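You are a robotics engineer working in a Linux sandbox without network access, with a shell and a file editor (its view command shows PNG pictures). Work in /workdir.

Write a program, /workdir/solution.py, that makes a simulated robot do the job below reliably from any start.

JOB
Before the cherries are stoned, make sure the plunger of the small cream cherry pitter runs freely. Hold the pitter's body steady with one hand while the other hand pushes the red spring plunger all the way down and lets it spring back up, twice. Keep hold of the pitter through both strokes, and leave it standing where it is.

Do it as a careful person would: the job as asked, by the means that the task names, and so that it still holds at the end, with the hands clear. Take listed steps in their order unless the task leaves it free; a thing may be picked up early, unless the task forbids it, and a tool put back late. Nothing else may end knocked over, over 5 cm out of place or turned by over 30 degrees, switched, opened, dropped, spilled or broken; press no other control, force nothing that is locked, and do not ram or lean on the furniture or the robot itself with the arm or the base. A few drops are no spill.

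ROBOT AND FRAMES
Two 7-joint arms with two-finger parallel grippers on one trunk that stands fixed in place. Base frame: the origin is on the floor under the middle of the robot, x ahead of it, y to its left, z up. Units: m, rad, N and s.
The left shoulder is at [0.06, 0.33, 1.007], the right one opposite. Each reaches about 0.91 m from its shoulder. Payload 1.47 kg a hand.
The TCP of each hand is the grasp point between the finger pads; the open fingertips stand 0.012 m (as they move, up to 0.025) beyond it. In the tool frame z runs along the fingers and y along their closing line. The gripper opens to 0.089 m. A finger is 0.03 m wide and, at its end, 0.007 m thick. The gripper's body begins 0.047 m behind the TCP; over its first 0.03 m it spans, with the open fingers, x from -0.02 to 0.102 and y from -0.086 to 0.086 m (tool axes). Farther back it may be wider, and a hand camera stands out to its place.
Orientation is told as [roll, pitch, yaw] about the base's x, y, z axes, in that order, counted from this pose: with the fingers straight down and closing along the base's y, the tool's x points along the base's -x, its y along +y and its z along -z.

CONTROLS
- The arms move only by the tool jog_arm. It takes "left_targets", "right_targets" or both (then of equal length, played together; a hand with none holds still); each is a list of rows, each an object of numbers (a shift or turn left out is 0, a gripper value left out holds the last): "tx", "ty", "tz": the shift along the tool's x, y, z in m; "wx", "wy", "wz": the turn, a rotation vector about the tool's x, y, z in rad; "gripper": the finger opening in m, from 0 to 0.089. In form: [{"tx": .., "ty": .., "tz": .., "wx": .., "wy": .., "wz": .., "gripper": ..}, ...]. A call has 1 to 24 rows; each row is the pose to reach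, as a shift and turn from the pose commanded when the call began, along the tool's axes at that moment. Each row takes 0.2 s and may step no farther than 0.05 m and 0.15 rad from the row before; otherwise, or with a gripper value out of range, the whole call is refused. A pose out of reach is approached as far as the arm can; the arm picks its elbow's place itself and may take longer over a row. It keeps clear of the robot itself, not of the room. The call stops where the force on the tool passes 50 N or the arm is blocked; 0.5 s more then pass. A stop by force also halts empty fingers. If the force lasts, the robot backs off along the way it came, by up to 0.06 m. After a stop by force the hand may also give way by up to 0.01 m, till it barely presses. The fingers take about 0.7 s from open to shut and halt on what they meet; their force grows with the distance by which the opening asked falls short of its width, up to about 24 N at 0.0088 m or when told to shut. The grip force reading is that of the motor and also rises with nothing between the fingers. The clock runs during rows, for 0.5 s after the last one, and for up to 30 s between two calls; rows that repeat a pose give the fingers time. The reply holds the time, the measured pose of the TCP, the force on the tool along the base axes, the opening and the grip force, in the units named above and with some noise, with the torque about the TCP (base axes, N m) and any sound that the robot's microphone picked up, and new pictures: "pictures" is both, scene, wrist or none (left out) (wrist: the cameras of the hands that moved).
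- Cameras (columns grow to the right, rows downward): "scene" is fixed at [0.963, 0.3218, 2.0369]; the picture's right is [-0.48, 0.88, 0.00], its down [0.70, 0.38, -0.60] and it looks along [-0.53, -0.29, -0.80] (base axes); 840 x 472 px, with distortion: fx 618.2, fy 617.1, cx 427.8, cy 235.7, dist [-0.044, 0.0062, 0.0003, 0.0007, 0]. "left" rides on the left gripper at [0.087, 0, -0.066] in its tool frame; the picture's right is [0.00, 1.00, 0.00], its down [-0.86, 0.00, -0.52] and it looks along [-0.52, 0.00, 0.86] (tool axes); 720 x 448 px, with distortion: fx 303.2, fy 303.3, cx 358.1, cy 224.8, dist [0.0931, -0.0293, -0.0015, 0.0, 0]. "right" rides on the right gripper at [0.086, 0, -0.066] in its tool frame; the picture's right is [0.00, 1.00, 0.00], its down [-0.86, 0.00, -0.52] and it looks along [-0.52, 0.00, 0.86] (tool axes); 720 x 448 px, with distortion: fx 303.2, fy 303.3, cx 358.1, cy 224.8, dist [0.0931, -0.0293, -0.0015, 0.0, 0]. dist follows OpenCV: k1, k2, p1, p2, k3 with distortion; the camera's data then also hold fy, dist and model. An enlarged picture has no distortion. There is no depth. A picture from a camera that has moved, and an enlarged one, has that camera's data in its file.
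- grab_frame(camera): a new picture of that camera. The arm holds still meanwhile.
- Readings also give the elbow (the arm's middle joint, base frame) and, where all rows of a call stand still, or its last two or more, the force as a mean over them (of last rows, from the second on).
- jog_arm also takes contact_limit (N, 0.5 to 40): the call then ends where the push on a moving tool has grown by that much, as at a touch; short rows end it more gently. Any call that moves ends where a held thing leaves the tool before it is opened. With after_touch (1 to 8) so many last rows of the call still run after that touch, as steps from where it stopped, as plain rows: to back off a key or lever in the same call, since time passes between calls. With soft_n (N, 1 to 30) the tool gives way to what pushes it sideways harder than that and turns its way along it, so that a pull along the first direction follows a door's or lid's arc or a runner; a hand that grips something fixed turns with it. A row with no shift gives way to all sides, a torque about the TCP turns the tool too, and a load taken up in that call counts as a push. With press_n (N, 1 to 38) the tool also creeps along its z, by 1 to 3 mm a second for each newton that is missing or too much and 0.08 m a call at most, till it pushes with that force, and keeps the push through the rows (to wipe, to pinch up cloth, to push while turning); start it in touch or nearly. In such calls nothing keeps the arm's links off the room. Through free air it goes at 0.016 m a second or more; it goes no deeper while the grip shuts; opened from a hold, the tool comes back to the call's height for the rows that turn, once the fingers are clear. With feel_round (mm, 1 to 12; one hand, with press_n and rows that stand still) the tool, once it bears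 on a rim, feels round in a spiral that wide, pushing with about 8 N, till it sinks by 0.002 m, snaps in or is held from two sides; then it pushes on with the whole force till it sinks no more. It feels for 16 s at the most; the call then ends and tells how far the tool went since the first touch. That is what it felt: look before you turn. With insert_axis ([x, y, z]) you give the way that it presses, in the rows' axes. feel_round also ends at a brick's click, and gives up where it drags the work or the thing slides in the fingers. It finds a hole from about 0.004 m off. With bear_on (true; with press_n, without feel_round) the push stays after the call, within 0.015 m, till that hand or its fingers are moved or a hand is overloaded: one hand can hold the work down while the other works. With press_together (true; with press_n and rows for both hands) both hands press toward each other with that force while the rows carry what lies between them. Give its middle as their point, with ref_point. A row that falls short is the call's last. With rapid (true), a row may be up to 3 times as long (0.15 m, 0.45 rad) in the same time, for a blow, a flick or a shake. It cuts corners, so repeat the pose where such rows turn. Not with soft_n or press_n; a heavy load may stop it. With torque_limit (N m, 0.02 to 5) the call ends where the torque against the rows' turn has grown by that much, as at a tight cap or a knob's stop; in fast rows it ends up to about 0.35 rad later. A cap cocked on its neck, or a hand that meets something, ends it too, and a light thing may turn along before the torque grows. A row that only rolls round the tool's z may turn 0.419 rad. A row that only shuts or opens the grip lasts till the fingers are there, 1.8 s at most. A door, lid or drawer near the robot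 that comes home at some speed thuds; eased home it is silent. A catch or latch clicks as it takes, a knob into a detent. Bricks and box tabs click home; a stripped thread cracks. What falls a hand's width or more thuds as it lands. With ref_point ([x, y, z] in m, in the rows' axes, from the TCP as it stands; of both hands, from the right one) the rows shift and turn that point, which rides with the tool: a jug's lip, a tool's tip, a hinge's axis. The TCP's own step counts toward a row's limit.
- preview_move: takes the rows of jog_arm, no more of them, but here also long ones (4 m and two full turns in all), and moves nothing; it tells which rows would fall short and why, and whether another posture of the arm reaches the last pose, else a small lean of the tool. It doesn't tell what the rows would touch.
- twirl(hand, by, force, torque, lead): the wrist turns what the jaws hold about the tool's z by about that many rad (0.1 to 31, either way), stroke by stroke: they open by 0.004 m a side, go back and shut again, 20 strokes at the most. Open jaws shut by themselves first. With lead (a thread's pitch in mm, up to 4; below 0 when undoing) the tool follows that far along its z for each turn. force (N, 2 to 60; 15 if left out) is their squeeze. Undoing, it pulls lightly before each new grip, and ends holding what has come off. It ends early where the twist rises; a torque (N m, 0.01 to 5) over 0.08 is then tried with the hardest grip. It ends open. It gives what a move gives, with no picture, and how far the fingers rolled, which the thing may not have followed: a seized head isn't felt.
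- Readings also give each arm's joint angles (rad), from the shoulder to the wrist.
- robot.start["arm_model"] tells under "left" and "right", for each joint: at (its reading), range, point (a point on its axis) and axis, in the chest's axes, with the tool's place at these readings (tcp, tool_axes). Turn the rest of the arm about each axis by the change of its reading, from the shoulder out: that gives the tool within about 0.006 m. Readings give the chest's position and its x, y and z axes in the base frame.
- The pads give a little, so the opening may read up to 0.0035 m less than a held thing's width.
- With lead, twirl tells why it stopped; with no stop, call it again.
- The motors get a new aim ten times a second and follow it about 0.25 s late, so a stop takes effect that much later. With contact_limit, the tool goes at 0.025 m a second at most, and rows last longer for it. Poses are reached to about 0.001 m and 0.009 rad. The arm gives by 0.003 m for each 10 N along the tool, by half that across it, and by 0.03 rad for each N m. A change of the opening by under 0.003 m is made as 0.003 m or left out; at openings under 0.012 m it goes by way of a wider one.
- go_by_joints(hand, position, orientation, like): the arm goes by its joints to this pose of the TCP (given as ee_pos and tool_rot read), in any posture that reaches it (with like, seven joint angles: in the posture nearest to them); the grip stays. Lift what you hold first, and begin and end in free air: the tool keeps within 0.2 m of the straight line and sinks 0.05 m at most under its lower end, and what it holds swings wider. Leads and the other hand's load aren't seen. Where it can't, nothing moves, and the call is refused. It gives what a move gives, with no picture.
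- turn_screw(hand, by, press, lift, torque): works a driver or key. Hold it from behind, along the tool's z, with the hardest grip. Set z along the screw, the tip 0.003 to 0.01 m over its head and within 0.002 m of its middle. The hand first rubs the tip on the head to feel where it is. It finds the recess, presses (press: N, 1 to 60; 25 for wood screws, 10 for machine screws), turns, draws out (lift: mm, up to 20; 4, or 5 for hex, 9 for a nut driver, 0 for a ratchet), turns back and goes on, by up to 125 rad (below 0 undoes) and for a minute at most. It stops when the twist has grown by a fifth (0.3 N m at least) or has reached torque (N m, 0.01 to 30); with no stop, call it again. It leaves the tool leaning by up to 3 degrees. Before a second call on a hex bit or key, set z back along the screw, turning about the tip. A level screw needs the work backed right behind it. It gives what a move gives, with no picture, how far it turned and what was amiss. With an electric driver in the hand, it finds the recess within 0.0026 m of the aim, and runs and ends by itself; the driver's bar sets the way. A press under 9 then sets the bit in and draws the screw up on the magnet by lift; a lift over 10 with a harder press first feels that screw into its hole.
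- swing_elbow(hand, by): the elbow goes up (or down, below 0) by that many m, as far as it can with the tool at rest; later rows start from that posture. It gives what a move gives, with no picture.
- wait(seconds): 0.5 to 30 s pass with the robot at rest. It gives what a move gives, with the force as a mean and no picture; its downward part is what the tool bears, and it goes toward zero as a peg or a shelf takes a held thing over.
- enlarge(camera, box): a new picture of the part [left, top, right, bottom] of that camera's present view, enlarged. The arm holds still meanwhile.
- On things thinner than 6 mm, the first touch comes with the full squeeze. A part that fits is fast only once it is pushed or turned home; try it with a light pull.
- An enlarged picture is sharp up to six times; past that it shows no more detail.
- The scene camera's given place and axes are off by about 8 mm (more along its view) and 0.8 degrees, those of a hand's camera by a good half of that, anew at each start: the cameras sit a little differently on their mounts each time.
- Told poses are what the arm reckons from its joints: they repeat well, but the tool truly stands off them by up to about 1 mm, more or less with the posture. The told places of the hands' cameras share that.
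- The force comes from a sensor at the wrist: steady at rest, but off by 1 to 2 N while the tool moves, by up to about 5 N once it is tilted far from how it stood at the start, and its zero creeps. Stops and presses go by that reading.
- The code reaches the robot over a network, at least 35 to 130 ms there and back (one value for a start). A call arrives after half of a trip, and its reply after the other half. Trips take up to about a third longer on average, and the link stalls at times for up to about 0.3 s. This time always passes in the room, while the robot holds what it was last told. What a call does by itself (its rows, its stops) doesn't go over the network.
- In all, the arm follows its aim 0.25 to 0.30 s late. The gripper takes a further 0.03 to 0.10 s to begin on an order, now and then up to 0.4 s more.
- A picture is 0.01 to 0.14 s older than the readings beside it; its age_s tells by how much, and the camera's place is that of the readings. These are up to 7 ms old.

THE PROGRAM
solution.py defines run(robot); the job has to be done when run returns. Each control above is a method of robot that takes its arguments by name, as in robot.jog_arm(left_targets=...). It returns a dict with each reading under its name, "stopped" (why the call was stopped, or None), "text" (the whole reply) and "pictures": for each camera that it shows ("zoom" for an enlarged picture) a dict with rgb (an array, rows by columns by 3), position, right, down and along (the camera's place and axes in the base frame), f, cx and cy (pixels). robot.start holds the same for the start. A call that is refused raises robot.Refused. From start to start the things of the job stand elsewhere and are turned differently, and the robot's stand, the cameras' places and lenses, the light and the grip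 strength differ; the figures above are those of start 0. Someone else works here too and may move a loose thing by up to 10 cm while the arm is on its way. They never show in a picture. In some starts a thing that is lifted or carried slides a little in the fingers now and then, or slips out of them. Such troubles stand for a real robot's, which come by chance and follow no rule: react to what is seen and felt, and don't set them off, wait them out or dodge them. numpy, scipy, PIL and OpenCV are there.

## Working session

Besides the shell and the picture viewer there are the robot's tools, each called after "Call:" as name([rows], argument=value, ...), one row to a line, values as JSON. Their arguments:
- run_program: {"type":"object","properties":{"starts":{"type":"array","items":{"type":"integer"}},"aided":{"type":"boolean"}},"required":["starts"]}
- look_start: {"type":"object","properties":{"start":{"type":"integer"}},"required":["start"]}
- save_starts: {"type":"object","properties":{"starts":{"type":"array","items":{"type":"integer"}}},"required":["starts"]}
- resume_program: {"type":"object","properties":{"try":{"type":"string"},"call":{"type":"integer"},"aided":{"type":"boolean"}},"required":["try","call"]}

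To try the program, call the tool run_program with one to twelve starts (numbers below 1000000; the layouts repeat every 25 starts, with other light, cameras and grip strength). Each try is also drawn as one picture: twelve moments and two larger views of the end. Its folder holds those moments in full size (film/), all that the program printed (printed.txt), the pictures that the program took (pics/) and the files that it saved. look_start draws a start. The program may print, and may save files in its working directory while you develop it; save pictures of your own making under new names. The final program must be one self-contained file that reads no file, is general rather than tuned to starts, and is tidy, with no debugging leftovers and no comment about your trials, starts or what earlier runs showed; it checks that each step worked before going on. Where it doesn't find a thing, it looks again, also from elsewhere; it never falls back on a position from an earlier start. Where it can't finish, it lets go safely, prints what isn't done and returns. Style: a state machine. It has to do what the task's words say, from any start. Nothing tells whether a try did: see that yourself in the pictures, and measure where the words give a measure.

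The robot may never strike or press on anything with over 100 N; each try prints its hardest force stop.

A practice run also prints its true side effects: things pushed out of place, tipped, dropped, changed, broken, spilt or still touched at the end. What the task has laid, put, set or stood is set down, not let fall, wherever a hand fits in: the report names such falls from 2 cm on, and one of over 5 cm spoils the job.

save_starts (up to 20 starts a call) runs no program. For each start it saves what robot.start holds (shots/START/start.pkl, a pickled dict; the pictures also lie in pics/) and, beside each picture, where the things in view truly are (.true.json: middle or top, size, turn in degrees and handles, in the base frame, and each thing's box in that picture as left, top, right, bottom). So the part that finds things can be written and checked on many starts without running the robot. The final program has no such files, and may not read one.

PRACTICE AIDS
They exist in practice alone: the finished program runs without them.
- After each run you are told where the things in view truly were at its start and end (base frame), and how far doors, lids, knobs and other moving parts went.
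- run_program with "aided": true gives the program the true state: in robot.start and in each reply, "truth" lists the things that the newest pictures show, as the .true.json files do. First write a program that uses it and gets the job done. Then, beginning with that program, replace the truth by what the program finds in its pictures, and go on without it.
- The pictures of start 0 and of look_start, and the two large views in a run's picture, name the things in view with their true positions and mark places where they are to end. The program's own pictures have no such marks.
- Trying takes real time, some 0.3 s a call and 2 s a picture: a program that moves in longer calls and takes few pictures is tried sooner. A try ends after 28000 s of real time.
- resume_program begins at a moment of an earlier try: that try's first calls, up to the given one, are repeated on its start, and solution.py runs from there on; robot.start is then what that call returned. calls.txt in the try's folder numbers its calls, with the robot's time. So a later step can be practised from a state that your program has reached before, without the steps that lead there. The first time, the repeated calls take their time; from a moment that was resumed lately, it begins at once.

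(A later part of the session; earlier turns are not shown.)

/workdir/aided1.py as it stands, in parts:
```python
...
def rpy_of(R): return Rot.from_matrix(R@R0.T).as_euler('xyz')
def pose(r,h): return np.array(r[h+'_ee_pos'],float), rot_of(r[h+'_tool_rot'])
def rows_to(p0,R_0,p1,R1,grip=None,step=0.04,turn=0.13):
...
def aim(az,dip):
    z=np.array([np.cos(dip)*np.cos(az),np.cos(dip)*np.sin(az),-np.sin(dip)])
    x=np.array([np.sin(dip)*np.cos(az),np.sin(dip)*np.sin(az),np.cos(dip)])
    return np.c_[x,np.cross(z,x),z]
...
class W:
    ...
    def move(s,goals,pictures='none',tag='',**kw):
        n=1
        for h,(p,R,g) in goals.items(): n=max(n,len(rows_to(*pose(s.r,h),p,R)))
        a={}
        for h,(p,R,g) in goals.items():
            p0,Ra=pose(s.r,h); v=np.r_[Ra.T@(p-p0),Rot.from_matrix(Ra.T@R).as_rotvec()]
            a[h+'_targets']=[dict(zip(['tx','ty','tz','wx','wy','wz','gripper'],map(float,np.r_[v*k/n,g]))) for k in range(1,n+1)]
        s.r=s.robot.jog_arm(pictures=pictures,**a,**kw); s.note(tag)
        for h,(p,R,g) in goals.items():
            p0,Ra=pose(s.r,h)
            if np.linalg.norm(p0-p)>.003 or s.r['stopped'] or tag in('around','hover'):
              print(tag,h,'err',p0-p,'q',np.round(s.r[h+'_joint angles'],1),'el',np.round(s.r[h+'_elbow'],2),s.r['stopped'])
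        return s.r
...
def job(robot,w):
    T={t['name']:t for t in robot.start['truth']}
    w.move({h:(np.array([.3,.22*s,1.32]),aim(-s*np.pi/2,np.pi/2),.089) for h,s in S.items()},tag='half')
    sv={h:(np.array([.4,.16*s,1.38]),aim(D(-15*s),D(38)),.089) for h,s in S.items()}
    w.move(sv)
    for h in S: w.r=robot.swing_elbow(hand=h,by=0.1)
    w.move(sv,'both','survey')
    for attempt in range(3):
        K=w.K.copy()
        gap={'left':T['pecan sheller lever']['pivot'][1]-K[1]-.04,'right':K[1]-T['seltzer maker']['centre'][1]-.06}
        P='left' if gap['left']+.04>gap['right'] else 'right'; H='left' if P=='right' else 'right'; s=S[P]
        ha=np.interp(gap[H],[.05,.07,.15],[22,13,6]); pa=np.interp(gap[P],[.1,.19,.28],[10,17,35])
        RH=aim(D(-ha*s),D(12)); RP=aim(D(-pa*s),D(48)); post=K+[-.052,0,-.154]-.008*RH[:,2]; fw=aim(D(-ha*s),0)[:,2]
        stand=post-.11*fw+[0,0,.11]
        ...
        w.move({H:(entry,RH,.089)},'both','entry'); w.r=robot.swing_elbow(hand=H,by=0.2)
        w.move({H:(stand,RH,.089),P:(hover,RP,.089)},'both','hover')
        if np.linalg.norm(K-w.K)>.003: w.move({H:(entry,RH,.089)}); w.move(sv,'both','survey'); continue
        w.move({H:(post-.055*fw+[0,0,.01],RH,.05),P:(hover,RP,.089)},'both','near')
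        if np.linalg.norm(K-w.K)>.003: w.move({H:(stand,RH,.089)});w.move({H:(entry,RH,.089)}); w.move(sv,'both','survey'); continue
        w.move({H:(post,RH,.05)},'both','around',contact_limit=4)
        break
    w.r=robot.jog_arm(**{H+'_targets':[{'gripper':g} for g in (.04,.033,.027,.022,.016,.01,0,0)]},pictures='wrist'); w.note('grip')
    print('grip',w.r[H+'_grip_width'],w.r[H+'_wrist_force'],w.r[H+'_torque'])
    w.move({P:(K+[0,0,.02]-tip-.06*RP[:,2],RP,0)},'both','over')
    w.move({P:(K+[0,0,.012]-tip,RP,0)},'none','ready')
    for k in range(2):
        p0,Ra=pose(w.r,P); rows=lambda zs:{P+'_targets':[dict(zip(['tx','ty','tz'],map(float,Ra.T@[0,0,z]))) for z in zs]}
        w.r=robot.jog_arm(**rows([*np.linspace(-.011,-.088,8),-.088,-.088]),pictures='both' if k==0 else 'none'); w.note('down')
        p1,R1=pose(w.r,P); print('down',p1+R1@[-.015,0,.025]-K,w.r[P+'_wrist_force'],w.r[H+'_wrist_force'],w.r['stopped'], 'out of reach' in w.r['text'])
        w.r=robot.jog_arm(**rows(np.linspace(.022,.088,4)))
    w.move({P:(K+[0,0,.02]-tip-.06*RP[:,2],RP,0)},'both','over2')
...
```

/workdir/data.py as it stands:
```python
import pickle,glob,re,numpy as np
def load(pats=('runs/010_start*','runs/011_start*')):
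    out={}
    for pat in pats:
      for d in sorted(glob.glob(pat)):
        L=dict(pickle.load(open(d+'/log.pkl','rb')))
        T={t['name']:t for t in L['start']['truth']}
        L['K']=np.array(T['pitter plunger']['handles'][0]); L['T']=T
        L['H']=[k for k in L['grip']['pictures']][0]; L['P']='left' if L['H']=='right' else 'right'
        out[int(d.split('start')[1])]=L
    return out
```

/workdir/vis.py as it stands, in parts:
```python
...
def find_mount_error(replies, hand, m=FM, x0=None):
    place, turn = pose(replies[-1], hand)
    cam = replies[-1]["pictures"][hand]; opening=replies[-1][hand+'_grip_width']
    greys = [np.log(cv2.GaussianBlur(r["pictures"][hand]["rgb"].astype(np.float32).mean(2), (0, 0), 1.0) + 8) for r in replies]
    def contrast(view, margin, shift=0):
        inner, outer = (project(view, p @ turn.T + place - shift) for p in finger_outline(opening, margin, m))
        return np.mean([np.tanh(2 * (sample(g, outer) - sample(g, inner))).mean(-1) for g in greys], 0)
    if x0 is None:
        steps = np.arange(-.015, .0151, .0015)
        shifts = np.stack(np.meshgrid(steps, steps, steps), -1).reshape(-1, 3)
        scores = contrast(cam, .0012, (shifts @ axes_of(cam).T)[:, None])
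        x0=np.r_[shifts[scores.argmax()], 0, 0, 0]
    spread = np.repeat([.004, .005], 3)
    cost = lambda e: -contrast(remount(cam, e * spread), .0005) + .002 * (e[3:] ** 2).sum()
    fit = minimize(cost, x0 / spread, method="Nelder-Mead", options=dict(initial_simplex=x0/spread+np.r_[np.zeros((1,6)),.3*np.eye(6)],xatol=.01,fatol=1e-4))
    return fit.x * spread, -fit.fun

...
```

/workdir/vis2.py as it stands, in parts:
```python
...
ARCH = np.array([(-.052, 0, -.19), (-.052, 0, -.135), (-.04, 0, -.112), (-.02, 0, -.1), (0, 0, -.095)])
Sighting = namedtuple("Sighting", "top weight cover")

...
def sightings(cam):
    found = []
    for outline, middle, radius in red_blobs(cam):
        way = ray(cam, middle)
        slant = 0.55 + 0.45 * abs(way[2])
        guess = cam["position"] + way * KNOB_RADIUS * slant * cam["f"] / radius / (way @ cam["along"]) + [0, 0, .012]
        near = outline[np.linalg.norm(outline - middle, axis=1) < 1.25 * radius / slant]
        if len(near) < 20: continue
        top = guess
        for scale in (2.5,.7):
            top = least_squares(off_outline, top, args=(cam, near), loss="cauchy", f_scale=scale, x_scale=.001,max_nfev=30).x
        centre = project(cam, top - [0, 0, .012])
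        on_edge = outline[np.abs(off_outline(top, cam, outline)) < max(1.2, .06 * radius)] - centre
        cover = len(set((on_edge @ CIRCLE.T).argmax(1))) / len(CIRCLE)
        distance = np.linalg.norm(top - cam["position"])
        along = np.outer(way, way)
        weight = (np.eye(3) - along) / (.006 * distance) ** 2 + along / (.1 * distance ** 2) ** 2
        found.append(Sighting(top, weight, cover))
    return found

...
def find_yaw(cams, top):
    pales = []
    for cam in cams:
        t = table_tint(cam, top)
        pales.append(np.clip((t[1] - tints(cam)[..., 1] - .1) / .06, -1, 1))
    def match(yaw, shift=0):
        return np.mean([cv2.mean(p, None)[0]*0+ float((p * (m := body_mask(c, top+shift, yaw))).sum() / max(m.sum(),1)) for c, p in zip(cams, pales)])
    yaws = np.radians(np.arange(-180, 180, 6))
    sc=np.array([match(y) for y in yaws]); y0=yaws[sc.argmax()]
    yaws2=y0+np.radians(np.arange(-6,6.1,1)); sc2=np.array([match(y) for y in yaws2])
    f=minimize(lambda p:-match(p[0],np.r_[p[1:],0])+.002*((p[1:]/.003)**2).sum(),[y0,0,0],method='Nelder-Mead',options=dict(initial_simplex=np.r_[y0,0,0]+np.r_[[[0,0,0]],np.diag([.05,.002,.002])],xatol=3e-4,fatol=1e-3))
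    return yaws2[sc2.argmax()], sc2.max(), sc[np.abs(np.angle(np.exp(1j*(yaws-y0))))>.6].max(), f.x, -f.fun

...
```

View /workdir/view/s.png

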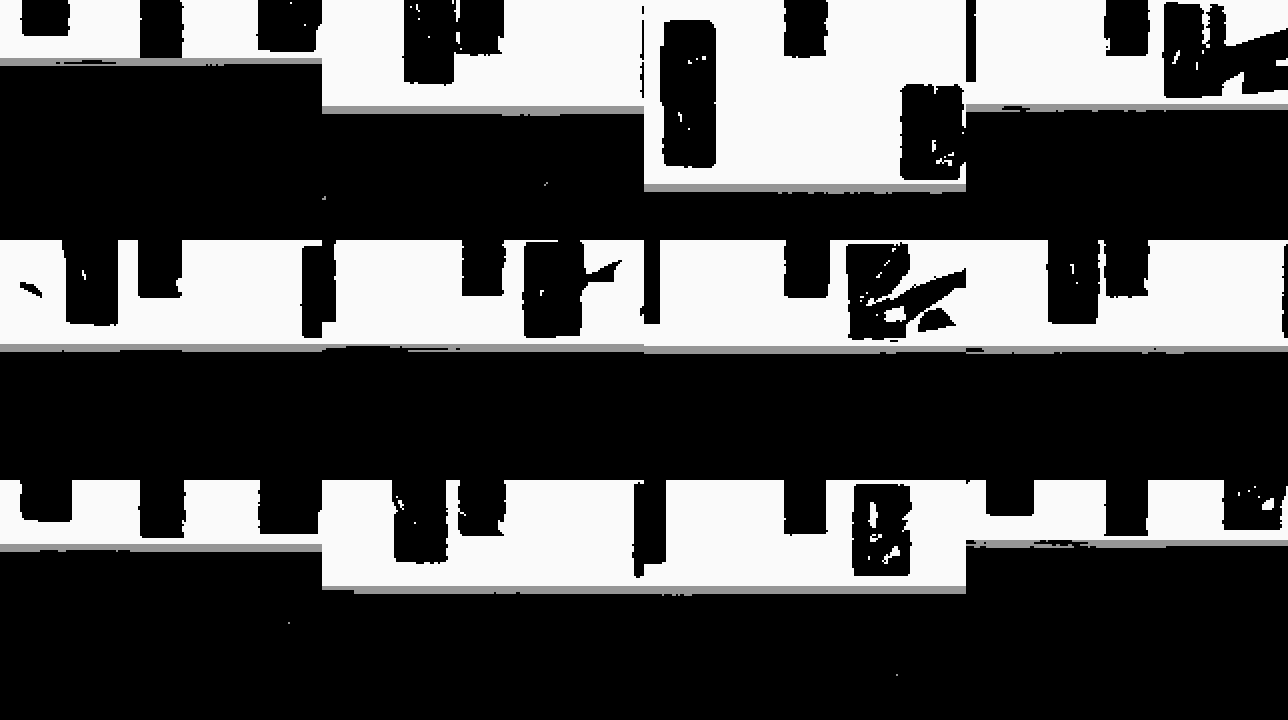

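```bash
cd /workdir && cat > solution.py <<'E'
"""Try the plunger of the cherry pitter.

One hand holds the pitter by its post. The other pushes the red knob down to its stop with closed
fingertips and lets it spring back, twice. The hand cameras find the pitter and watch the knob.
"""
from collections import namedtuple
from enum import Enum, auto

import cv2
import numpy as np
from numpy.linalg import norm
from scipy.ndimage import map_coordinates
from scipy.optimize import least_squares, minimize
from scipy.spatial.transform import Rotation

STROKES = 2
ATTEMPTS = 5

# The hands (m, N; points in the tool frame).
SIDE = {"left": 1, "right": -1}
UP = np.array([0.0, 0.0, 1.0])
FINGERS_DOWN = np.diag([-1.0, 1.0, -1.0])
FINGERTIP_EDGE = np.array([-0.015, 0.0, 0.025])
WIDE_OPEN = 0.089
AROUND_POST = 0.05
TOUCH_FORCE = 6.0
MOST_PUSH = 40.0

# The pitter (m; points from the top of its raised knob, x from the post toward the plunger).
CIRCLE = np.array([(np.cos(a), np.sin(a)) for a in np.linspace(0, 2 * np.pi, 36, endpoint=False)])
KNOB_RADIUS = 0.021
KNOB_MIDDLE = np.array([0.0, 0.0, -0.012])
KNOB_PROFILE = [(0, 0), (0.0198, -0.009), (KNOB_RADIUS, -0.0125), (0.0192, -0.019), (0.0157, -0.0207)]
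KNOB = np.vstack([np.c_[radius * CIRCLE, np.full(len(CIRCLE), z)] for radius, z in KNOB_PROFILE])
BASE = np.array([(x, y, z) for x in (-0.065, 0.036) for y in (-0.044, 0.044) for z in (-0.218, -0.19)])
ARCH = np.array([(-0.052, 0, -0.19), (-0.052, 0, -0.135), (-0.04, 0, -0.112), (-0.02, 0, -0.1), (0, 0, -0.095)])
GRIP_POINT = np.array([-0.052, 0.0, -0.154])
POST_WIDTH = 0.022
PITTER_HEIGHT = 0.222
TRAVEL = 0.066

# The space in which a knob can be worked, and the outlooks over it (sideways shift in m, dip in degrees).
WORKSPACE = np.array([(0.4, -0.45, 1.0), (0.9, 0.45, 1.25)])
OUTLOOKS = [(0.0, 38), (0.1, 32), (-0.1, 32), (0.0, 50)]

Pose = namedtuple("Pose", "place turn")
Sighting = namedtuple("Sighting", "top weight cover")
Pitter = namedtuple("Pitter", "top yaw")


class Trouble(Exception):
    """A step did not work."""


# ---------------------------------------------------------------- geometry

def about_z(angle):
    return Rotation.from_euler("z", angle).as_matrix()


def pointing(heading, dip):
    """Tool axes for fingers that point along a heading and dip below the level (degrees), camera on top."""
    return Rotation.from_euler("yz", [dip - 90, heading], degrees=True).as_matrix() @ FINGERS_DOWN


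def tool_pose(reading, hand):
    turn = Rotation.from_euler("xyz", reading[hand + "_tool_rot"]).as_matrix() @ FINGERS_DOWN
    return Pose(np.array(reading[hand + "_ee_pos"], float), turn)


def twist(start, goal):
    """Shift and turn from one pose to another, in the tool axes of the first."""
    return np.r_[start.turn.T @ (goal.place - start.place), Rotation.from_matrix(start.turn.T @ goal.turn).as_rotvec()]


def project(cam, points):
    offset = points - cam["position"]
    depth = np.maximum(offset @ cam["along"], 1e-3)
    x, y = offset @ cam["right"] / depth, offset @ cam["down"] / depth
    k1, k2, p1, p2, k3 = cam["dist"]
    r2 = np.minimum(x * x + y * y, 2.5)
    gain = 1 + r2 * (k1 + r2 * (k2 + r2 * k3))
    u = x * gain + 2 * p1 * x * y + p2 * (r2 + 2 * x * x)
    v = y * gain + p1 * (r2 + 2 * y * y) + 2 * p2 * x * y
    return np.stack([cam["cx"] + cam["f"] * u, cam["cy"] + cam["fy"] * v], -1)


def ray(cam, pixel):
    lens = np.array([[cam["f"], 0, cam["cx"]], [0, cam["fy"], cam["cy"]], [0, 0, 1]])
    x, y = cv2.undistortPoints(np.array([[pixel]], float), lens, np.array(cam["dist"], float))[0, 0]
    way = cam["along"] + x * cam["right"] + y * cam["down"]
    return way / norm(way)


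def camera_axes(cam):
    return np.c_[cam["right"], cam["down"], cam["along"]]


def remount(cam, error):
    """The camera's data, corrected by a shift and a turn in its own axes."""
    axes = camera_axes(cam)
    right, down, along = (axes @ Rotation.from_rotvec(error[3:]).as_matrix()).T
    return dict(cam, position=cam["position"] + axes @ error[:3], right=right, down=down, along=along)


def smooth(cam, sigma):
    return cv2.GaussianBlur(cam["rgb"].astype(np.float32), (0, 0), sigma)


# ---------------------------------------------------------------- the cameras' mounts

def finger_outline(opening, margin):
    """Points just inside and just outside the open fingers' outline, in the tool frame."""
    y = opening / 2
    edges = [((0.013, y, 0.0115), (-0.011, y, 0.0115), (0, 0, 2.5), 14),
             ((-0.015, y, 0.008), (-0.015, y, -0.012), (-2.5, 0, 0), 12),
             ((0.015, y + 0.003, 0.0125), (0.015, y + 0.006, 0.0125), (0, 0, 1), 8),
             ((0.015, y + 0.007, 0.011), (0.015, y + 0.007, 0.002), (0, 1, 0), 10)]
    lines = [(np.linspace(start, end, count), margin * np.array(outward)) for start, end, outward, count in edges]
    return [np.vstack([(line + sign * step) * [1, side, 1] for line, step in lines for side in (1, -1)])
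            for sign in (-1, 1)]


def mount_error(readings, hand):
    """How a hand camera truly sits, from where its own dark, open fingers show in its pictures."""
    cam, tool = readings[-1]["pictures"][hand], tool_pose(readings[-1], hand)
    opening = readings[-1][hand + "_grip_width"]
    greys = [np.log(smooth(reading["pictures"][hand], 1.0).mean(2) + 8) for reading in readings]

    def contrast(view, margin, shift=0.0):
        outlines = [project(view, points @ tool.turn.T + tool.place - shift) for points in finger_outline(opening, margin)]
        inner, outer = (np.array([map_coordinates(grey, [p[..., 1], p[..., 0]], order=1, mode="nearest") for grey in greys])
                        for p in outlines)
        return np.tanh(2 * (outer - inner)).mean((0, -1))

    steps = np.linspace(-0.015, 0.015, 21)
    shifts = np.stack(np.meshgrid(steps, steps, steps), -1).reshape(-1, 3)
    spread = np.repeat([0.004, 0.005], 3)
    first = np.r_[shifts[contrast(cam, 0.0012, (shifts @ camera_axes(cam).T)[:, None]).argmax()], 0, 0, 0] / spread
    fit = minimize(lambda e: 0.002 * e[3:] @ e[3:] - contrast(remount(cam, e * spread), 0.0005), first, method="Nelder-Mead",
                   options={"initial_simplex": first + 0.3 * np.eye(7, 6, -1), "xatol": 0.01, "fatol": 1e-4})
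    return fit.x * spread if -fit.fun > 0.25 else np.zeros(6)


# ---------------------------------------------------------------- finding the knob

def red_blobs(cam):
    """The outline of each red patch, with the middle and radius of the largest circle inside it."""
    r, g, b = cv2.split(smooth(cam, 0.7))
    mask = ((r > 1.8 * g) & (r > 1.5 * b) & (r > 35) & (g - b < 0.2 * (r - b))).astype(np.uint8)
    mask = cv2.morphologyEx(mask, cv2.MORPH_OPEN, np.ones((3, 3), np.uint8))
    for outline in cv2.findContours(mask, cv2.RETR_EXTERNAL, cv2.CHAIN_APPROX_NONE)[0]:
        if cv2.contourArea(outline) > 120:
            filled = cv2.drawContours(np.zeros_like(mask), [outline], 0, 1, cv2.FILLED)
            _, radius, _, middle = cv2.minMaxLoc(cv2.distanceTransform(filled, cv2.DIST_L2, 5))
            yield outline[:, 0].astype(float), middle, radius


def off_knob(top, cam, pixels):
    """How far the edge pixels of a patch lie outside the outline of a knob with its top at this place."""
    extent = (project(cam, top + KNOB) @ CIRCLE.T).max(0)
    return (pixels @ CIRCLE.T - extent).max(1) + 1


def find_knobs(cam):
    """Red patches with the knob's outline. A sighting weighs much across its ray and little along it."""
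    found = []
    for outline, middle, radius in red_blobs(cam):
        way = ray(cam, middle)
        full_radius = radius / (0.55 + 0.45 * abs(way[2]))
        near = outline[norm(outline - middle, axis=1) < 1.25 * full_radius]
        if len(near) < 20:
            continue
        top = cam["position"] + way / (way @ cam["along"]) * KNOB_RADIUS * cam["f"] / full_radius - KNOB_MIDDLE
        for slack in (2.5, 0.7):
            top = least_squares(off_knob, top, args=(cam, near), loss="cauchy", f_scale=slack, x_scale=0.001, max_nfev=30).x
        on_edge = outline[np.abs(off_knob(top, cam, outline)) < max(1.2, 0.06 * radius)]
        cover = len(set(((on_edge - project(cam, top + KNOB_MIDDLE)) @ CIRCLE.T).argmax(1))) / len(CIRCLE)
        if cover > 0.65 and np.all(top > WORKSPACE[0]) and np.all(top < WORKSPACE[1]):
            distance, along = norm(top - cam["position"]), np.outer(way, way)
            weight = (np.eye(3) - along) / (0.006 * distance) ** 2 + along / (0.1 * distance ** 2) ** 2
            found.append(Sighting(top, weight, cover))
    return found


# ---------------------------------------------------------------- finding the body and the room beside it

def tints(cam):
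    """Redness, yellowness and lightness of each pixel, as logarithms."""
    r, g, b = cv2.split(np.log(smooth(cam, 1.0) + 4))
    return np.dstack([r - g, g - b, g])


def table_grid(xs, ys):
    """Points on the table top, from the top of the knob."""
    return np.stack(np.meshgrid(xs, ys, [-PITTER_HEIGHT], indexing="ij"), -1)[:, :, 0]


def tints_at(cam, points):
    pixels = project(cam, points).astype(np.float32)
    return cv2.remap(tints(cam), pixels[..., 0], pixels[..., 1], cv2.INTER_LINEAR, borderValue=(-9, -9, -9))


def table_tint(cam, top):
    """The commonest tint of the table around the pitter."""
    patch = tints_at(cam, top + table_grid(np.arange(-0.06, 0.12, 0.004), np.arange(-0.2, 0.2, 0.004))).reshape(-1, 3)
    patch = patch[patch[:, 2] > 0]
    tint = np.median(patch, 0)
    for _ in range(5):
        tint = np.median(patch[norm((patch - tint) / [0.08, 0.12, 0.5], axis=1).argsort()[:len(patch) // 3]], 0)
    return tint


def body_mask(cam, pitter):
    base, arch = (np.int32(16 * project(cam, pitter.top + part @ about_z(pitter.yaw).T)) for part in (BASE, ARCH))
    width = POST_WIDTH * cam["f"] / norm(pitter.top + ARCH[2] - cam["position"])
    mask = np.zeros(cam["rgb"].shape[:2], np.uint8)
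    cv2.fillConvexPoly(mask, cv2.convexHull(base), 255, cv2.LINE_AA, 4)
    return cv2.polylines(mask, [arch], False, 255, max(1, round(width)), cv2.LINE_AA, 4)


def fit_body(cams, top):
    """The pitter under this knob, turned so that it covers what is paler than the table; None if it doesn't."""
    pales = [np.clip((table_tint(cam, top)[1] - tints(cam)[..., 1] - 0.1) / 0.06, -1, 1) for cam in cams]

    def match(yaw):
        masks = [body_mask(cam, Pitter(top, yaw)) for cam in cams]
        return np.mean([(pale * mask).sum() / max(mask.sum(), 1) for pale, mask in zip(pales, masks)])

    yaw = max(np.radians(np.arange(-180, 180, 6)), key=match)
    yaw = max(yaw + np.radians(np.arange(-5, 6)), key=match)
    return Pitter(top, yaw) if match(yaw) > 0.5 else None


def find_pitter(cams):
    """A red knob over a cream body, from two cameras; a knob that both see comes first."""
    first, second = (find_knobs(cam) for cam in cams)
    groups = [[a, b] for a in first for b in second if norm(a.top - b.top) < 0.06] + [[a] for a in first + second]
    for group in sorted(groups, key=lambda group: -sum(a.cover for a in group)):
        top = np.linalg.solve(sum(a.weight for a in group), sum(a.weight @ a.top for a in group))
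        pitter = fit_body(cams, top)
        if pitter:
            return pitter
    return None


def side_room(cams, pitter):
    """How far the table is bare on either side of the plunger, from its front edge up to the pitter."""
    cell, farthest = 0.004, 0.32
    ys = np.arange(-farthest, farthest, cell)
    grid = table_grid(np.arange(0.35 - pitter.top[0], 0.05, cell), ys)
    own = (grid @ about_z(pitter.yaw))[..., :2]
    bare = np.all((own > BASE[0, :2] - 0.014) & (own < BASE[-1, :2] + 0.014), axis=-1)
    for cam in cams:
        table = table_tint(cam, pitter.top)
        red, yellow, light = cv2.split(tints_at(cam, pitter.top + grid) - table)
        same_hue = np.abs(red * table[1] - yellow * table[0]) < 0.055 * table[1]
        bare |= same_hue & (np.abs(yellow) < 0.45 * table[1]) & (light > -0.7)
    edge = np.argmax(bare.mean(1) > 0.4) + 4
    taken = ys[(~bare[edge:]).sum(0) * cell > 0.035]
    return {hand: min(side * taken[side * taken > 0], default=farthest) for hand, side in SIDE.items()}


# ---------------------------------------------------------------- where the hands go

def outlook(hand, shift, dip):
    return Pose(np.array([0.4, 0.16 * SIDE[hand] + shift, 1.38]), pointing(-15 * SIDE[hand], dip))


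class Plan:
    """The hand on the roomier side pushes; both come in from that side, the more so the tighter the other is."""

    def __init__(self, pitter, room):
        self.pitter = pitter
        self.pusher, self.holder = ("left", "right") if room["left"] + 0.04 > room["right"] else ("right", "left")
        inward, yaw = -SIDE[self.pusher], np.degrees(pitter.yaw)
        heading = np.clip(inward * np.interp(room[self.holder], [0.05, 0.07, 0.15], [22, 13, 6]), yaw - 50, yaw + 50)
        if abs(heading) > 30:
            raise Trouble("the pitter's post faces away from the robot")
        self.ahead = pointing(heading, 0)[:, 2]
        self.hold_turn = pointing(heading, 12)
        self.push_turn = pointing(inward * np.interp(room[self.pusher], [0.1, 0.19, 0.28], [10, 17, 35]), 48)

    def at_post(self, back=0.0, above=0.0):
        """The holder's pose with the post between its pads, or short of that."""
        post = self.pitter.top + about_z(self.pitter.yaw) @ GRIP_POINT
        return Pose(post - 0.008 * self.hold_turn[:, 2] - back * self.ahead + above * UP, self.hold_turn)

    def entry(self):
        """The holder's pose in front of the table, in line with the post."""
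        return self.at_post(max(0.11, (self.at_post().place[0] - 0.38) / self.ahead[0]), 0.2)

    def at_knob(self, back=0.0, above=0.0):
        """The pusher's pose with the edge of its closed fingertips on the knob, or short of that."""
        return Pose(self.pitter.top + above * UP - self.push_turn @ (FINGERTIP_EDGE + [0, 0, back]), self.push_turn)


# ---------------------------------------------------------------- the robot

class Hands:
    """Checked moves, corrected pictures, and the way back for each hand."""

    def __init__(self, robot):
        self.robot = robot
        self.reading = robot.start
        self.mount = {hand: np.zeros(6) for hand in SIDE}
        self.trail = {hand: [] for hand in SIDE}

    def call(self, control, **arguments):
        try:
            self.reading = getattr(self.robot, control)(**arguments)
        except self.robot.Refused as refusal:
            raise Trouble(f"{control} was refused: {refusal}") from refusal
        if self.reading.get("stopped"):
            raise Trouble(f"{control} was stopped: {self.reading['stopped']}")
        return self.reading

    def pose(self, hand):
        return tool_pose(self.reading, hand)

    def opening(self, hand):
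        return self.reading[hand + "_grip_width"]

    def lift_force(self, hand):
        return self.reading[hand + "_wrist_force"][2]

    def calibrate(self, hand):
        self.mount[hand] = mount_error([self.robot.start, self.call("grab_frame", camera=hand)], hand)

    def look(self, hand):
        return remount(self.call("grab_frame", camera=hand)["pictures"][hand], self.mount[hand])

    def jog(self, twists, step=0.04, **options):
        count = max(1, *(int(np.ceil(max(norm(t[:3]) / step, norm(t[3:]) / 0.135))) for t in twists.values()))
        rows = {hand + "_targets": [dict(zip(("tx", "ty", "tz", "wx", "wy", "wz"), (t * k / count).tolist()))
                                    for k in range(1, count + 1)] for hand, t in twists.items()}
        self.call("jog_arm", pictures="none", **rows, **options)

    def rise(self, hand, height, step):
        self.jog({hand: np.r_[self.pose(hand).turn.T @ (height * UP), 0, 0, 0]}, step)

    def move(self, goals, **options):
        """Go in straight lines to these poses, and make sure that they are reached."""
        for _ in range(2):
            self.jog({hand: twist(self.pose(hand), goal) for hand, goal in goals.items()}, **options)
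            misses = [twist(self.pose(hand), goal) for hand, goal in goals.items()]
            if all(norm(miss[:3]) < 0.004 and norm(miss[3:]) < 0.05 for miss in misses):
                return
        raise Trouble(f"the {' or '.join(goals)} hand falls short of its goal")

    def advance(self, hand, goal, **options):
        self.trail[hand].append(self.pose(hand))
        self.move({hand: goal}, **options)

    def retrace(self, hand, keep=0):
        """Undo a hand's advances, all but the first few."""
        while len(self.trail[hand]) > keep:
            self.move({hand: self.trail[hand][-1]})
            self.trail[hand].pop()

    def fingers(self, hand, *openings):
        self.call("jog_arm", pictures="none", **{hand + "_targets": [{"gripper": opening} for opening in openings]})

    def set_opening(self, hand, opening):
        """Bring free fingers to this opening, and make sure that they are there."""
        for _ in range(2):
            if abs(self.opening(hand) - opening) > 0.004:
                self.fingers(hand, opening, opening)
        if abs(self.opening(hand) - opening) > 0.004:
            raise Trouble(f"the {hand} fingers don't reach their opening")


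# ---------------------------------------------------------------- the job

class State(Enum):
    UNFOLD = auto()
    SURVEY = auto()
    APPROACH = auto()
    REACH = auto()
    GRIP = auto()
    PUSH = auto()
    LET_UP = auto()
    RELEASE = auto()
    RETREAT = auto()
    END = auto()


class Job:
    """Each state is the method of its name, which returns the next state."""

    def __init__(self, robot):
        self.hands = Hands(robot)
        self.plan = None
        self.knob_seen = None
        self.strokes = 0
        self.setbacks = 0
        self.left_well = False

    def run(self):
        state = State.UNFOLD
        while state is not State.END:
            try:
                state = getattr(self, state.name.lower())()
            except Trouble as trouble:
                print(f"{state.name}: {trouble}")
                state = self.recover(state)
        if self.strokes < STROKES:
            print(f"Not done: the plunger made {self.strokes} of {STROKES} full strokes in one hold.")
        elif not self.left_well:
            print("Not done: the strokes are made, but the pitter isn't seen standing free in its place.")
        else:
            print("Done: the plunger runs freely and the pitter stands where it stood.")

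    def recover(self, state):
        """After trouble the hands let go and back out; the job then begins anew while attempts are left."""
        self.setbacks += 1
        if self.setbacks > ATTEMPTS + 1:
            return State.END
        if state in (State.UNFOLD, State.SURVEY):
            return state if self.setbacks < ATTEMPTS else State.END
        return State.RETREAT if state is State.RETREAT else State.RELEASE

    def knob_shift(self):
        """How far the knob is from where the pusher's camera last saw it from its waiting place."""
        for _ in range(3):
            shifts = [a.top - self.knob_seen for a in find_knobs(self.hands.look(self.plan.pusher))]
            if shifts:
                return min(shifts, key=norm)
        raise Trouble("the knob isn't in sight")

    def check_in_place(self):
        shift = self.knob_shift()
        if norm(shift[:2]) > 0.005:
            raise Trouble(f"the pitter has moved by {norm(shift[:2]):.3f} m")

    def check_hold(self):
        opening = self.hands.opening(self.plan.holder)
        if abs(opening - POST_WIDTH) > 0.005:
            raise Trouble(f"the post isn't held: the opening is {opening:.3f} m")

    def unfold(self):
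        """Roll both hands over, each its own way round, so that the cameras look out over the table."""
        self.hands.move({hand: Pose(np.array([0.3, 0.22 * side, 1.32]), pointing(-90 * side, 90)) for hand, side in SIDE.items()})
        self.hands.move({hand: outlook(hand, *OUTLOOKS[0]) for hand in SIDE})
        for hand in SIDE:
            self.hands.call("swing_elbow", hand=hand, by=0.1)
            self.hands.set_opening(hand, WIDE_OPEN)
            self.hands.calibrate(hand)
        return State.SURVEY

    def survey(self):
        """Find the pitter and the room beside it, from one outlook after another."""
        self.strokes = 0
        for hand in SIDE:
            self.hands.set_opening(hand, WIDE_OPEN)
        for shift, dip in OUTLOOKS:
            self.hands.move({hand: outlook(hand, shift, dip) for hand in SIDE})
            cams = [self.hands.look(hand) for hand in SIDE]
            pitter = find_pitter(cams)
            if pitter:
                self.plan = Plan(pitter, side_room(cams, pitter))
                return State.APPROACH
        raise Trouble("the pitter isn't in sight")

    def approach(self):
        """Bring the pusher over the knob and the holder behind the pitter, and place it anew from there."""
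        hands, plan = self.hands, self.plan
        hands.move({plan.holder: plan.entry()})
        hands.call("swing_elbow", hand=plan.holder, by=0.2)
        hands.advance(plan.pusher, plan.at_knob(back=0.12, above=0.03))
        hands.advance(plan.holder, plan.at_post(back=0.11, above=0.11), contact_limit=TOUCH_FORCE)
        pitter = find_pitter([hands.look(plan.pusher), hands.look(plan.holder)])
        if not pitter or norm(pitter.top - plan.pitter.top) > 0.025 or abs(pitter.yaw - plan.pitter.yaw) > 0.3:
            raise Trouble("the pitter isn't where it was seen")
        plan.pitter, self.knob_seen = pitter, pitter.top
        self.check_in_place()
        self.knob_seen = self.knob_seen + self.knob_shift()
        print(f"The knob is at {np.round(pitter.top, 3)}, turned by {np.degrees(pitter.yaw):.0f} degrees; the {plan.holder} hand holds.")
        return State.REACH

    def reach(self):
        """Slip the holder's open fingers round the post."""
        hands, plan = self.hands, self.plan
        hands.set_opening(plan.holder, AROUND_POST)
        for goal in (plan.at_post(back=0.055, above=0.01), plan.at_post()):
            hands.advance(plan.holder, goal, contact_limit=TOUCH_FORCE)
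            self.check_in_place()
        return State.GRIP

    def grip(self):
        """Close on the post little by little, and see where that leaves the knob."""
        hands, plan = self.hands, self.plan
        hands.fingers(plan.holder, 0.04, 0.033, 0.027, 0.022, 0.016, 0.01, 0.0, 0.0)
        self.check_hold()
        hands.set_opening(plan.pusher, 0.0)
        shift = self.knob_shift()
        if norm(shift) > 0.015:
            raise Trouble(f"the grip has moved the knob by {norm(shift):.3f} m")
        self.knob_seen = self.knob_seen + shift
        plan.pitter = plan.pitter._replace(top=plan.pitter.top + shift * [1, 1, 0])
        return State.PUSH

    def push(self):
        """Push the knob down by its travel, then on in small steps until the hand no longer follows."""
        hands, plan, pusher = self.hands, self.plan, self.plan.pusher
        clearance, nudge = 0.012, 0.004
        hands.advance(pusher, plan.at_knob(above=clearance))
        hands.trail[pusher].append(hands.pose(pusher))
        free_force = hands.lift_force(pusher)

        def sink(by):
            hands.rise(pusher, -by, step=0.011)
            return plan.at_knob().place[2] - hands.pose(pusher).place[2], hands.lift_force(pusher) - free_force

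        depth, force = sink(clearance + TRAVEL)
        gain = nudge
        while gain > 0.35 * nudge and force < MOST_PUSH and depth < TRAVEL + 0.01:
            before = depth
            depth, force = sink(nudge)
            gain = depth - before
        self.check_hold()
        print(f"Stroke {self.strokes + 1}: the knob went down by {depth:.3f} m under {force:.0f} N.")
        if abs(depth - TRAVEL) >= 0.01:
            raise Trouble("the plunger's stop wasn't felt at the end of its travel")
        return State.LET_UP

    def let_up(self):
        """Lift the fingertips off the knob and see that the spring brings it all the way up."""
        self.hands.retrace(self.plan.pusher, keep=1)
        shift = self.knob_shift()
        if shift[2] < -0.008:
            self.hands.call("wait", seconds=2)
            shift = self.knob_shift()
        if norm(shift) > 0.008:
            raise Trouble(f"the knob is {norm(shift):.3f} m from its raised place")
        self.check_hold()
        self.strokes += 1
        print(f"Stroke {self.strokes}: the knob sprang back to within {norm(shift):.3f} m.")
        return State.PUSH if self.strokes < STROKES else State.RELEASE

    def release(self):
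        """Take the pusher off the knob, then let go of the post and back out."""
        hands, plan = self.hands, self.plan
        hands.retrace(plan.pusher, keep=1)
        if hands.opening(plan.holder) < AROUND_POST - 0.004:
            hands.fingers(plan.holder, 0.03, 0.04, AROUND_POST)
            hands.set_opening(plan.holder, AROUND_POST)
        hands.retrace(plan.holder, keep=1)
        if self.strokes == STROKES:
            self.left_well = norm(self.knob_shift()) < 0.015
        return State.RETREAT

    def retreat(self):
        """Bring both hands well clear of the table's things."""
        self.hands.retrace(self.plan.holder)
        self.hands.retrace(self.plan.pusher)
        return State.END if self.strokes == STROKES or self.setbacks >= ATTEMPTS else State.SURVEY


def run(robot):
    Job(robot).run()
E
cat > t7.py <<'E'
from data import *; import solution as so, common, time
np.set_printoptions(precision=4,suppress=True,linewidth=200)
print(np.abs(so.pointing(20,38)-common.aim(np.radians(20),np.radians(38))).max(),np.abs(so.pointing(-90,90)-common.aim(np.radians(-90),np.radians(90))).max())
Dt=load(); E=pickle.load(open('E.pkl','rb'))
for n,L in Dt.items():
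    t0=time.time()
    m={h:so.mount_error([L['start'],L['survey']],h) for h in so.SIDE}; t1=time.time()
    s=''
    for t in ('survey','hover'):
        cams=[so.remount(L[t]['pictures'][h],m[h]) for h in so.SIDE]
        p=so.find_pitter(cams); s+=' %s %.0f'%(p.top-L['K'],np.degrees(p.yaw))
        if t=='survey': s+=' %s'%np.array(list(so.side_room(cams,p).values()))
    print(n,'%.4f'%max(np.abs(m[h]-E[n,h]).max() for h in m),s,'%.1f %.1f'%(t1-t0,time.time()-t1))
E
python3 t7.py
```

```text
1.8793852415718169 2.0
0 0.0006  [-0.0028  0.0004  0.0008] 0 [0.188 0.196] [-0.0006 -0.0003 -0.0007] -1 0.8 0.3
19 0.0000  [-0.0013 -0.0017  0.0017] -1 [0.06 0.32] [0.0006 0.0007 0.0005] 0 0.5 0.3
2 0.0030  [-0.0021 -0.0006  0.    ] -1 [0.18  0.192] [ 0.001   0.     -0.0012] 0 0.7 0.3
20 0.0000  [0.0031 0.0022 0.0011] 0 [0.304 0.076] [ 0.002  -0.0002  0.0017] -1 0.6 0.3
10 0.0000  [-0.0037  0.0003  0.0061] -2 [0.088 0.284] [ 0.0001 -0.0001  0.0002] -1 0.7 0.3
11 0.0000  [0.0005 0.0013 0.0042] 0 [0.296 0.084] [ 0.0006 -0.0008  0.002 ] 0 0.5 0.3
15 0.0042  [-0.002  -0.0002 -0.0048] 0 [0.292 0.084] [ 0.0012  0.     -0.0024] 0 0.6 0.2
18 0.0015  [-0.0045 -0.      0.004 ] -1 [0.06  0.312] [-0.001   0.0006  0.0013] 0 0.6 0.3
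21 0.0000  [ 0.     -0.002   0.0004] 1 [0.18  0.196] [ 0.0016 -0.0003 -0.0007] 1 0.5 0.3
4 0.0000  [ 0.0014  0.0009 -0.0005] -1 [0.072 0.304] [-0.0003 -0.0001  0.0013] -1 0.7 0.3
7 0.0000  [-0.0004 -0.0007  0.0014] 1 [0.28  0.096] [-0.0002 -0.0001  0.0009] 1 0.5 0.3
8 0.0000  [ 0.0016  0.0025 -0.001 ] -1 [0.188 0.196] [-0.0001  0.001   0.0008] 0 0.5 0.2
```

```bash
cd /workdir && python3 - <<'E'
s=open('solution.py').read()
s=s.replace('''    return Rotation.from_euler("yz", [dip - 90, heading], degrees=True).as_matrix() @ FINGERS_DOWN''','''    return Rotation.from_euler("zyz", [180, dip - 90, heading], degrees=True).as_matrix() @ FINGERS_DOWN''')
open('solution.py','w').write(s)
E
python3 t7.py | head -2
```

```text
1.1102230246251565e-16 1.6081226496766364e-16
0 0.0006  [-0.0028  0.0004  0.0008] 0 [0.188 0.196] [-0.0006 -0.0003 -0.0007] -1 0.8 0.3
```

Call:
run_program(starts=[120,101,118])

```text
start 120: the program crashed; ended at 7 s after 4 calls; force stops 0; side effects: none; picture: runs/012_start120/film.png
truly, at the start (base frame, m): cherry pitter middle [0.589, -0.116, 0.969], turned 90.0 degrees; pitter plunger middle [0.6, -0.116, 1.096], slid to -0.0 (shut 0.0, open 0.066); gas key middle [0.58, -0.25, 1.262], slid to -0.0 (shut 0.0, open 0.002); seltzer maker middle [0.545, -0.25, 1.08], turned 90.0 degrees; pecan sheller lever middle [0.528, 0.23, 1.082], turned to 80.0 degrees (shut 0.0, open 80.0); sealing collar middle [0.584, -0.25, 1.198], slid to 0.0006 (shut 0.0, open 0.037)
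truly, at the end (base frame, m): cherry pitter middle [0.589, -0.116, 0.969], turned 90.0 degrees; pitter plunger middle [0.6, -0.116, 1.096], slid to -0.0 (shut 0.0, open 0.066); gas key middle [0.58, -0.25, 1.262], slid to -0.0 (shut 0.0, open 0.002); sealing collar middle [0.584, -0.25, 1.198], slid to 0.0006 (shut 0.0, open 0.037); seltzer maker middle [0.545, -0.25, 1.08], turned 90.0 degrees; pecan sheller lever middle [0.528, 0.23, 1.082], turned to 80.0 degrees (shut 0.0, open 80.0); ice crusher crank middle [0.57, -0.467, 1.129], turned to -0.0 degrees (shut 0.0, open 360.0)
truly, parts that move: pitter plunger slides from 0 (shut) to 66 (open) mm: -0 at the start, -0 to -0 on the way, -0 at the end; gas key slides from 0 (shut) to 2 (open) mm: -0 at the start, -0 to -0 on the way, -0 at the end; pecan sheller lever turns from 0 (shut) to 80 (open) degrees: 80 at the start, 80 to 80 on the way, 80 at the end; sealing collar slides from 0 (shut) to 37 (open) mm: 0.6 at the start, 0.6 to 0.6 on the way, 0.6 at the end; ice crusher crank turns from 0 (shut) to 360 (open) degrees: -0 at the start, -0 to -0 on the way, -0 at the end
Traceback (most recent call last):
  File "solution.py", line 561, in run
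    Job(robot).run()
    ~~~~~~~~~~~~~~^^
  File "solution.py", line 403, in run
    state = getattr(self, state.name.lower())()
  File "solution.py", line 448, in unfold
    self.hands.calibrate(hand)
    ~~~~~~~~~~~~~~~~~~~~^^^^^^
  File "solution.py", line 328, in calibrate
    self.mount[hand] = mount_error([self.robot.start, self.call("grab_frame", camera=hand)], hand)
                       ~~~~~~~~~~~^^^^^^^^^^^^^^^^^^^^^^^^^^^^^^^^^^^^^^^^^^^^^^^^^^^^^^^^^^^^^^^^
  File "solution.py", line 126, in mount_error
    cam, tool = readings[-1]["pictures"][hand], tool_pose(readings[-1], hand)
                                                ~~~~~~~~~^^^^^^^^^^^^^^^^^^^^
  File "solution.py", line 67, in tool_pose
    turn = Rotation.from_euler("xyz", reading[hand + "_tool_rot"]).as_matrix() @ FINGERS_DOWN
                                      ~~~~~~~^^^^^^^^^^^^^^^^^^^^
KeyError: 'left_tool_rot'

start 101: the program crashed; ended at 7 s after 4 calls; force stops 0; side effects: none; picture: runs/012_start101/film.png
truly, at the start (base frame, m): cherry pitter middle [0.639, -0.1, 0.969], turned 90.0 degrees; pitter plunger middle [0.65, -0.1, 1.096], slid to -0.0 (shut 0.0, open 0.066); seltzer maker middle [0.595, -0.25, 1.08], turned 90.0 degrees; gas key middle [0.63, -0.25, 1.262], slid to -0.0 (shut 0.0, open 0.002); sealing collar middle [0.634, -0.25, 1.198], slid to 0.0006 (shut 0.0, open 0.037); pecan sheller lever middle [0.578, 0.23, 1.082], turned to 80.0 degrees (shut 0.0, open 80.0); ice crusher crank middle [0.62, -0.467, 1.129], turned to -0.0 degrees (shut 0.0, open 360.0)
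truly, at the end (base frame, m): cherry pitter middle [0.639, -0.1, 0.969], turned 90.0 degrees; pitter plunger middle [0.65, -0.1, 1.096], slid to -0.0 (shut 0.0, open 0.066); gas key middle [0.63, -0.25, 1.262], slid to -0.0 (shut 0.0, open 0.002); sealing collar middle [0.634, -0.25, 1.198], slid to 0.0006 (shut 0.0, open 0.037); seltzer maker middle [0.595, -0.25, 1.08], turned 90.0 degrees; pecan sheller lever middle [0.578, 0.23, 1.082], turned to 80.0 degrees (shut 0.0, open 80.0)
truly, parts that move: pitter plunger slides from 0 (shut) to 66 (open) mm: -0 at the start, -0 to -0 on the way, -0 at the end; gas key slides from 0 (shut) to 2 (open) mm: -0 at the start, -0 to -0 on the way, -0 at the end; sealing collar slides from 0 (shut) to 37 (open) mm: 0.6 at the start, 0.6 to 0.6 on the way, 0.6 at the end; pecan sheller lever turns from 0 (shut) to 80 (open) degrees: 80 at the start, 80 to 80 on the way, 80 at the end; ice crusher crank turns from 0 (shut) to 360 (open) degrees: -0 at the start, -0 to -0 on the way, -0 at the end
Traceback (most recent call last):
  File "solution.py", line 561, in run
    Job(robot).run()
    ~~~~~~~~~~~~~~^^
  File "solution.py", line 403, in run
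    state = getattr(self, state.name.lower())()
  File "solution.py", line 448, in unfold
    self.hands.calibrate(hand)
    ~~~~~~~~~~~~~~~~~~~~^^^^^^
  File "solution.py", line 328, in calibrate
    self.mount[hand] = mount_error([self.robot.start, self.call("grab_frame", camera=hand)], hand)
                       ~~~~~~~~~~~^^^^^^^^^^^^^^^^^^^^^^^^^^^^^^^^^^^^^^^^^^^^^^^^^^^^^^^^^^^^^^^^
  File "solution.py", line 126, in mount_error
    cam, tool = readings[-1]["pictures"][hand], tool_pose(readings[-1], hand)
                                                ~~~~~~~~~^^^^^^^^^^^^^^^^^^^^
  File "solution.py", line 67, in tool_pose
    turn = Rotation.from_euler("xyz", reading[hand + "_tool_rot"]).as_matrix() @ FINGERS_DOWN
                                      ~~~~~~~^^^^^^^^^^^^^^^^^^^^
KeyError: 'left_tool_rot'

start 118: the program crashed; ended at 7 s after 4 calls; force stops 0; side effects: none; picture: runs/012_start118/film.png
truly, at the start (base frame, m): cherry pitter middle [0.639, 0.071, 0.969], turned 90.0 degrees; pitter plunger middle [0.65, 0.071, 1.096], slid to -0.0 (shut 0.0, open 0.066); pecan sheller lever middle [0.578, 0.18, 1.082], turned to 80.0 degrees (shut 0.0, open 80.0); seltzer maker middle [0.595, -0.3, 1.08], turned 90.0 degrees; gas key middle [0.63, -0.3, 1.262], slid to -0.0 (shut 0.0, open 0.002); sealing collar middle [0.634, -0.3, 1.198], slid to 0.0006 (shut 0.0, open 0.037)
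truly, at the end (base frame, m): cherry pitter middle [0.639, 0.071, 0.969], turned 90.0 degrees; pitter plunger middle [0.65, 0.071, 1.096], slid to -0.0 (shut 0.0, open 0.066); gas key middle [0.63, -0.3, 1.262], slid to -0.0 (shut 0.0, open 0.002); sealing collar middle [0.634, -0.3, 1.198], slid to 0.0006 (shut 0.0, open 0.037); pecan sheller lever middle [0.578, 0.18, 1.082], turned to 80.0 degrees (shut 0.0, open 80.0); seltzer maker middle [0.595, -0.3, 1.08], turned 90.0 degrees; citrus press lever middle [0.575, 0.51, 1.232], turned to 80.0 degrees (shut 0.0, open 80.0)
truly, parts that move: pitter plunger slides from 0 (shut) to 66 (open) mm: -0 at the start, -0 to -0 on the way, -0 at the end; pecan sheller lever turns from 0 (shut) to 80 (open) degrees: 80 at the start, 80 to 80 on the way, 80 at the end; gas key slides from 0 (shut) to 2 (open) mm: -0 at the start, -0 to -0 on the way, -0 at the end; sealing collar slides from 0 (shut) to 37 (open) mm: 0.6 at the start, 0.6 to 0.6 on the way, 0.6 at the end; citrus press lever turns from 0 (shut) to 80 (open) degrees: 80 at the start, 80 to 80 on the way, 80 at the end
Traceback (most recent call last):
  File "solution.py", line 561, in run
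    Job(robot).run()
    ~~~~~~~~~~~~~~^^
  File "solution.py", line 403, in run
    state = getattr(self, state.name.lower())()
  File "solution.py", line 448, in unfold
    self.hands.calibrate(hand)
    ~~~~~~~~~~~~~~~~~~~~^^^^^^
  File "solution.py", line 328, in calibrate
    self.mount[hand] = mount_error([self.robot.start, self.call("grab_frame", camera=hand)], hand)
                       ~~~~~~~~~~~^^^^^^^^^^^^^^^^^^^^^^^^^^^^^^^^^^^^^^^^^^^^^^^^^^^^^^^^^^^^^^^^
  File "solution.py", line 126, in mount_error
    cam, tool = readings[-1]["pictures"][hand], tool_pose(readings[-1], hand)
                                                ~~~~~~~~~^^^^^^^^^^^^^^^^^^^^
  File "solution.py", line 67, in tool_pose
    turn = Rotation.from_euler("xyz", reading[hand + "_tool_rot"]).as_matrix() @ FINGERS_DOWN
                                      ~~~~~~~^^^^^^^^^^^^^^^^^^^^
KeyError: 'left_tool_rot'
```

```bash
cd /workdir && python3 - <<'E'
s=open('solution.py').read()
s=s.replace('''def mount_error(readings, hand):
    """How a hand camera truly sits, from where its own dark, open fingers show in its pictures."""
    cam, tool = readings[-1]["pictures"][hand], tool_pose(readings[-1], hand)
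    opening = readings[-1][hand + "_grip_width"]
    greys = [np.log(smooth(reading["pictures"][hand], 1.0).mean(2) + 8) for reading in readings]
''','''def mount_error(cams, tool, opening):
    """How a hand camera truly sits, from where its dark, open fingers show; the last picture is from this tool pose."""
    cam = cams[-1]
    greys = [np.log(smooth(picture, 1.0).mean(2) + 8) for picture in cams]
''')
s=s.replace('''def tool_pose(reading, hand):
    turn = Rotation.from_euler("xyz", reading[hand + "_tool_rot"]).as_matrix() @ FINGERS_DOWN
    return Pose(np.array(reading[hand + "_ee_pos"], float), turn)


''','')
s=s.replace('''            self.reading = getattr(self.robot, control)(**arguments)
        except self.robot.Refused as refusal:
            raise Trouble(f"{control} was refused: {refusal}") from refusal
        if self.reading.get("stopped"):
            raise Trouble(f"{control} was stopped: {self.reading['stopped']}")
        return self.reading

    def pose(self, hand):
        return tool_pose(self.reading, hand)
''','''            reply = getattr(self.robot, control)(**arguments)
        except self.robot.Refused as refusal:
            raise Trouble(f"{control} was refused: {refusal}") from refusal
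        self.reading.update(reply)
        if reply.get("stopped"):
            raise Trouble(f"{control} was stopped: {reply['stopped']}")
        return reply

    def pose(self, hand):
        turn = Rotation.from_euler("xyz", self.reading[hand + "_tool_rot"]).as_matrix() @ FINGERS_DOWN
        return Pose(np.array(self.reading[hand + "_ee_pos"], float), turn)
''')
s=s.replace("self.reading = robot.start\n","self.reading = dict(robot.start)\n")
s=s.replace('''        self.mount[hand] = mount_error([self.robot.start, self.call("grab_frame", camera=hand)], hand)
''','''        cams = [reply["pictures"][hand] for reply in (self.robot.start, self.call("grab_frame", camera=hand))]
        self.mount[hand] = mount_error(cams, self.pose(hand), self.opening(hand))
''')
open('solution.py','w').write(s)
E
cat runs/012_start120/calls.txt; cat runs/012_start120/pics/*left*.json | tail -40; ls runs/012_start120/pics
```

```text
1 3.0 s jog_arm
2 6.0 s jog_arm
3 7.0 s swing_elbow
4 7.1 s grab_frame
{"position": [0.2207, 0.091, 1.3494], "right": [0.0003, 1.0, 0.0005], "down": [0.8567, -0.0005, 0.5158], "along": [0.5158, 0.0003, -0.8567], "f": 303.2, "cx": 358.1, "cy": 224.8, "fy": 303.3, "dist": [0.0931, -0.0293, -0.0015, 0.0, 0], "model": "radial", "age_s": 0.03}{"position": [0.4017, 0.1586, 1.4882], "right": [-0.2639, -0.9646, -0.005], "down": [-0.903, 0.2489, -0.3504], "along": [0.3391, -0.0879, -0.9367], "f": 303.2, "cx": 358.1, "cy": 224.8, "fy": 303.3, "dist": [0.0931, -0.0293, -0.0015, 0.0, 0], "model": "radial", "age_s": 0.017}000_left.json
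000_left.png
000_right.json
000_right.png
000_scene.json
000_scene.png
005_left.json
005_left.png
```

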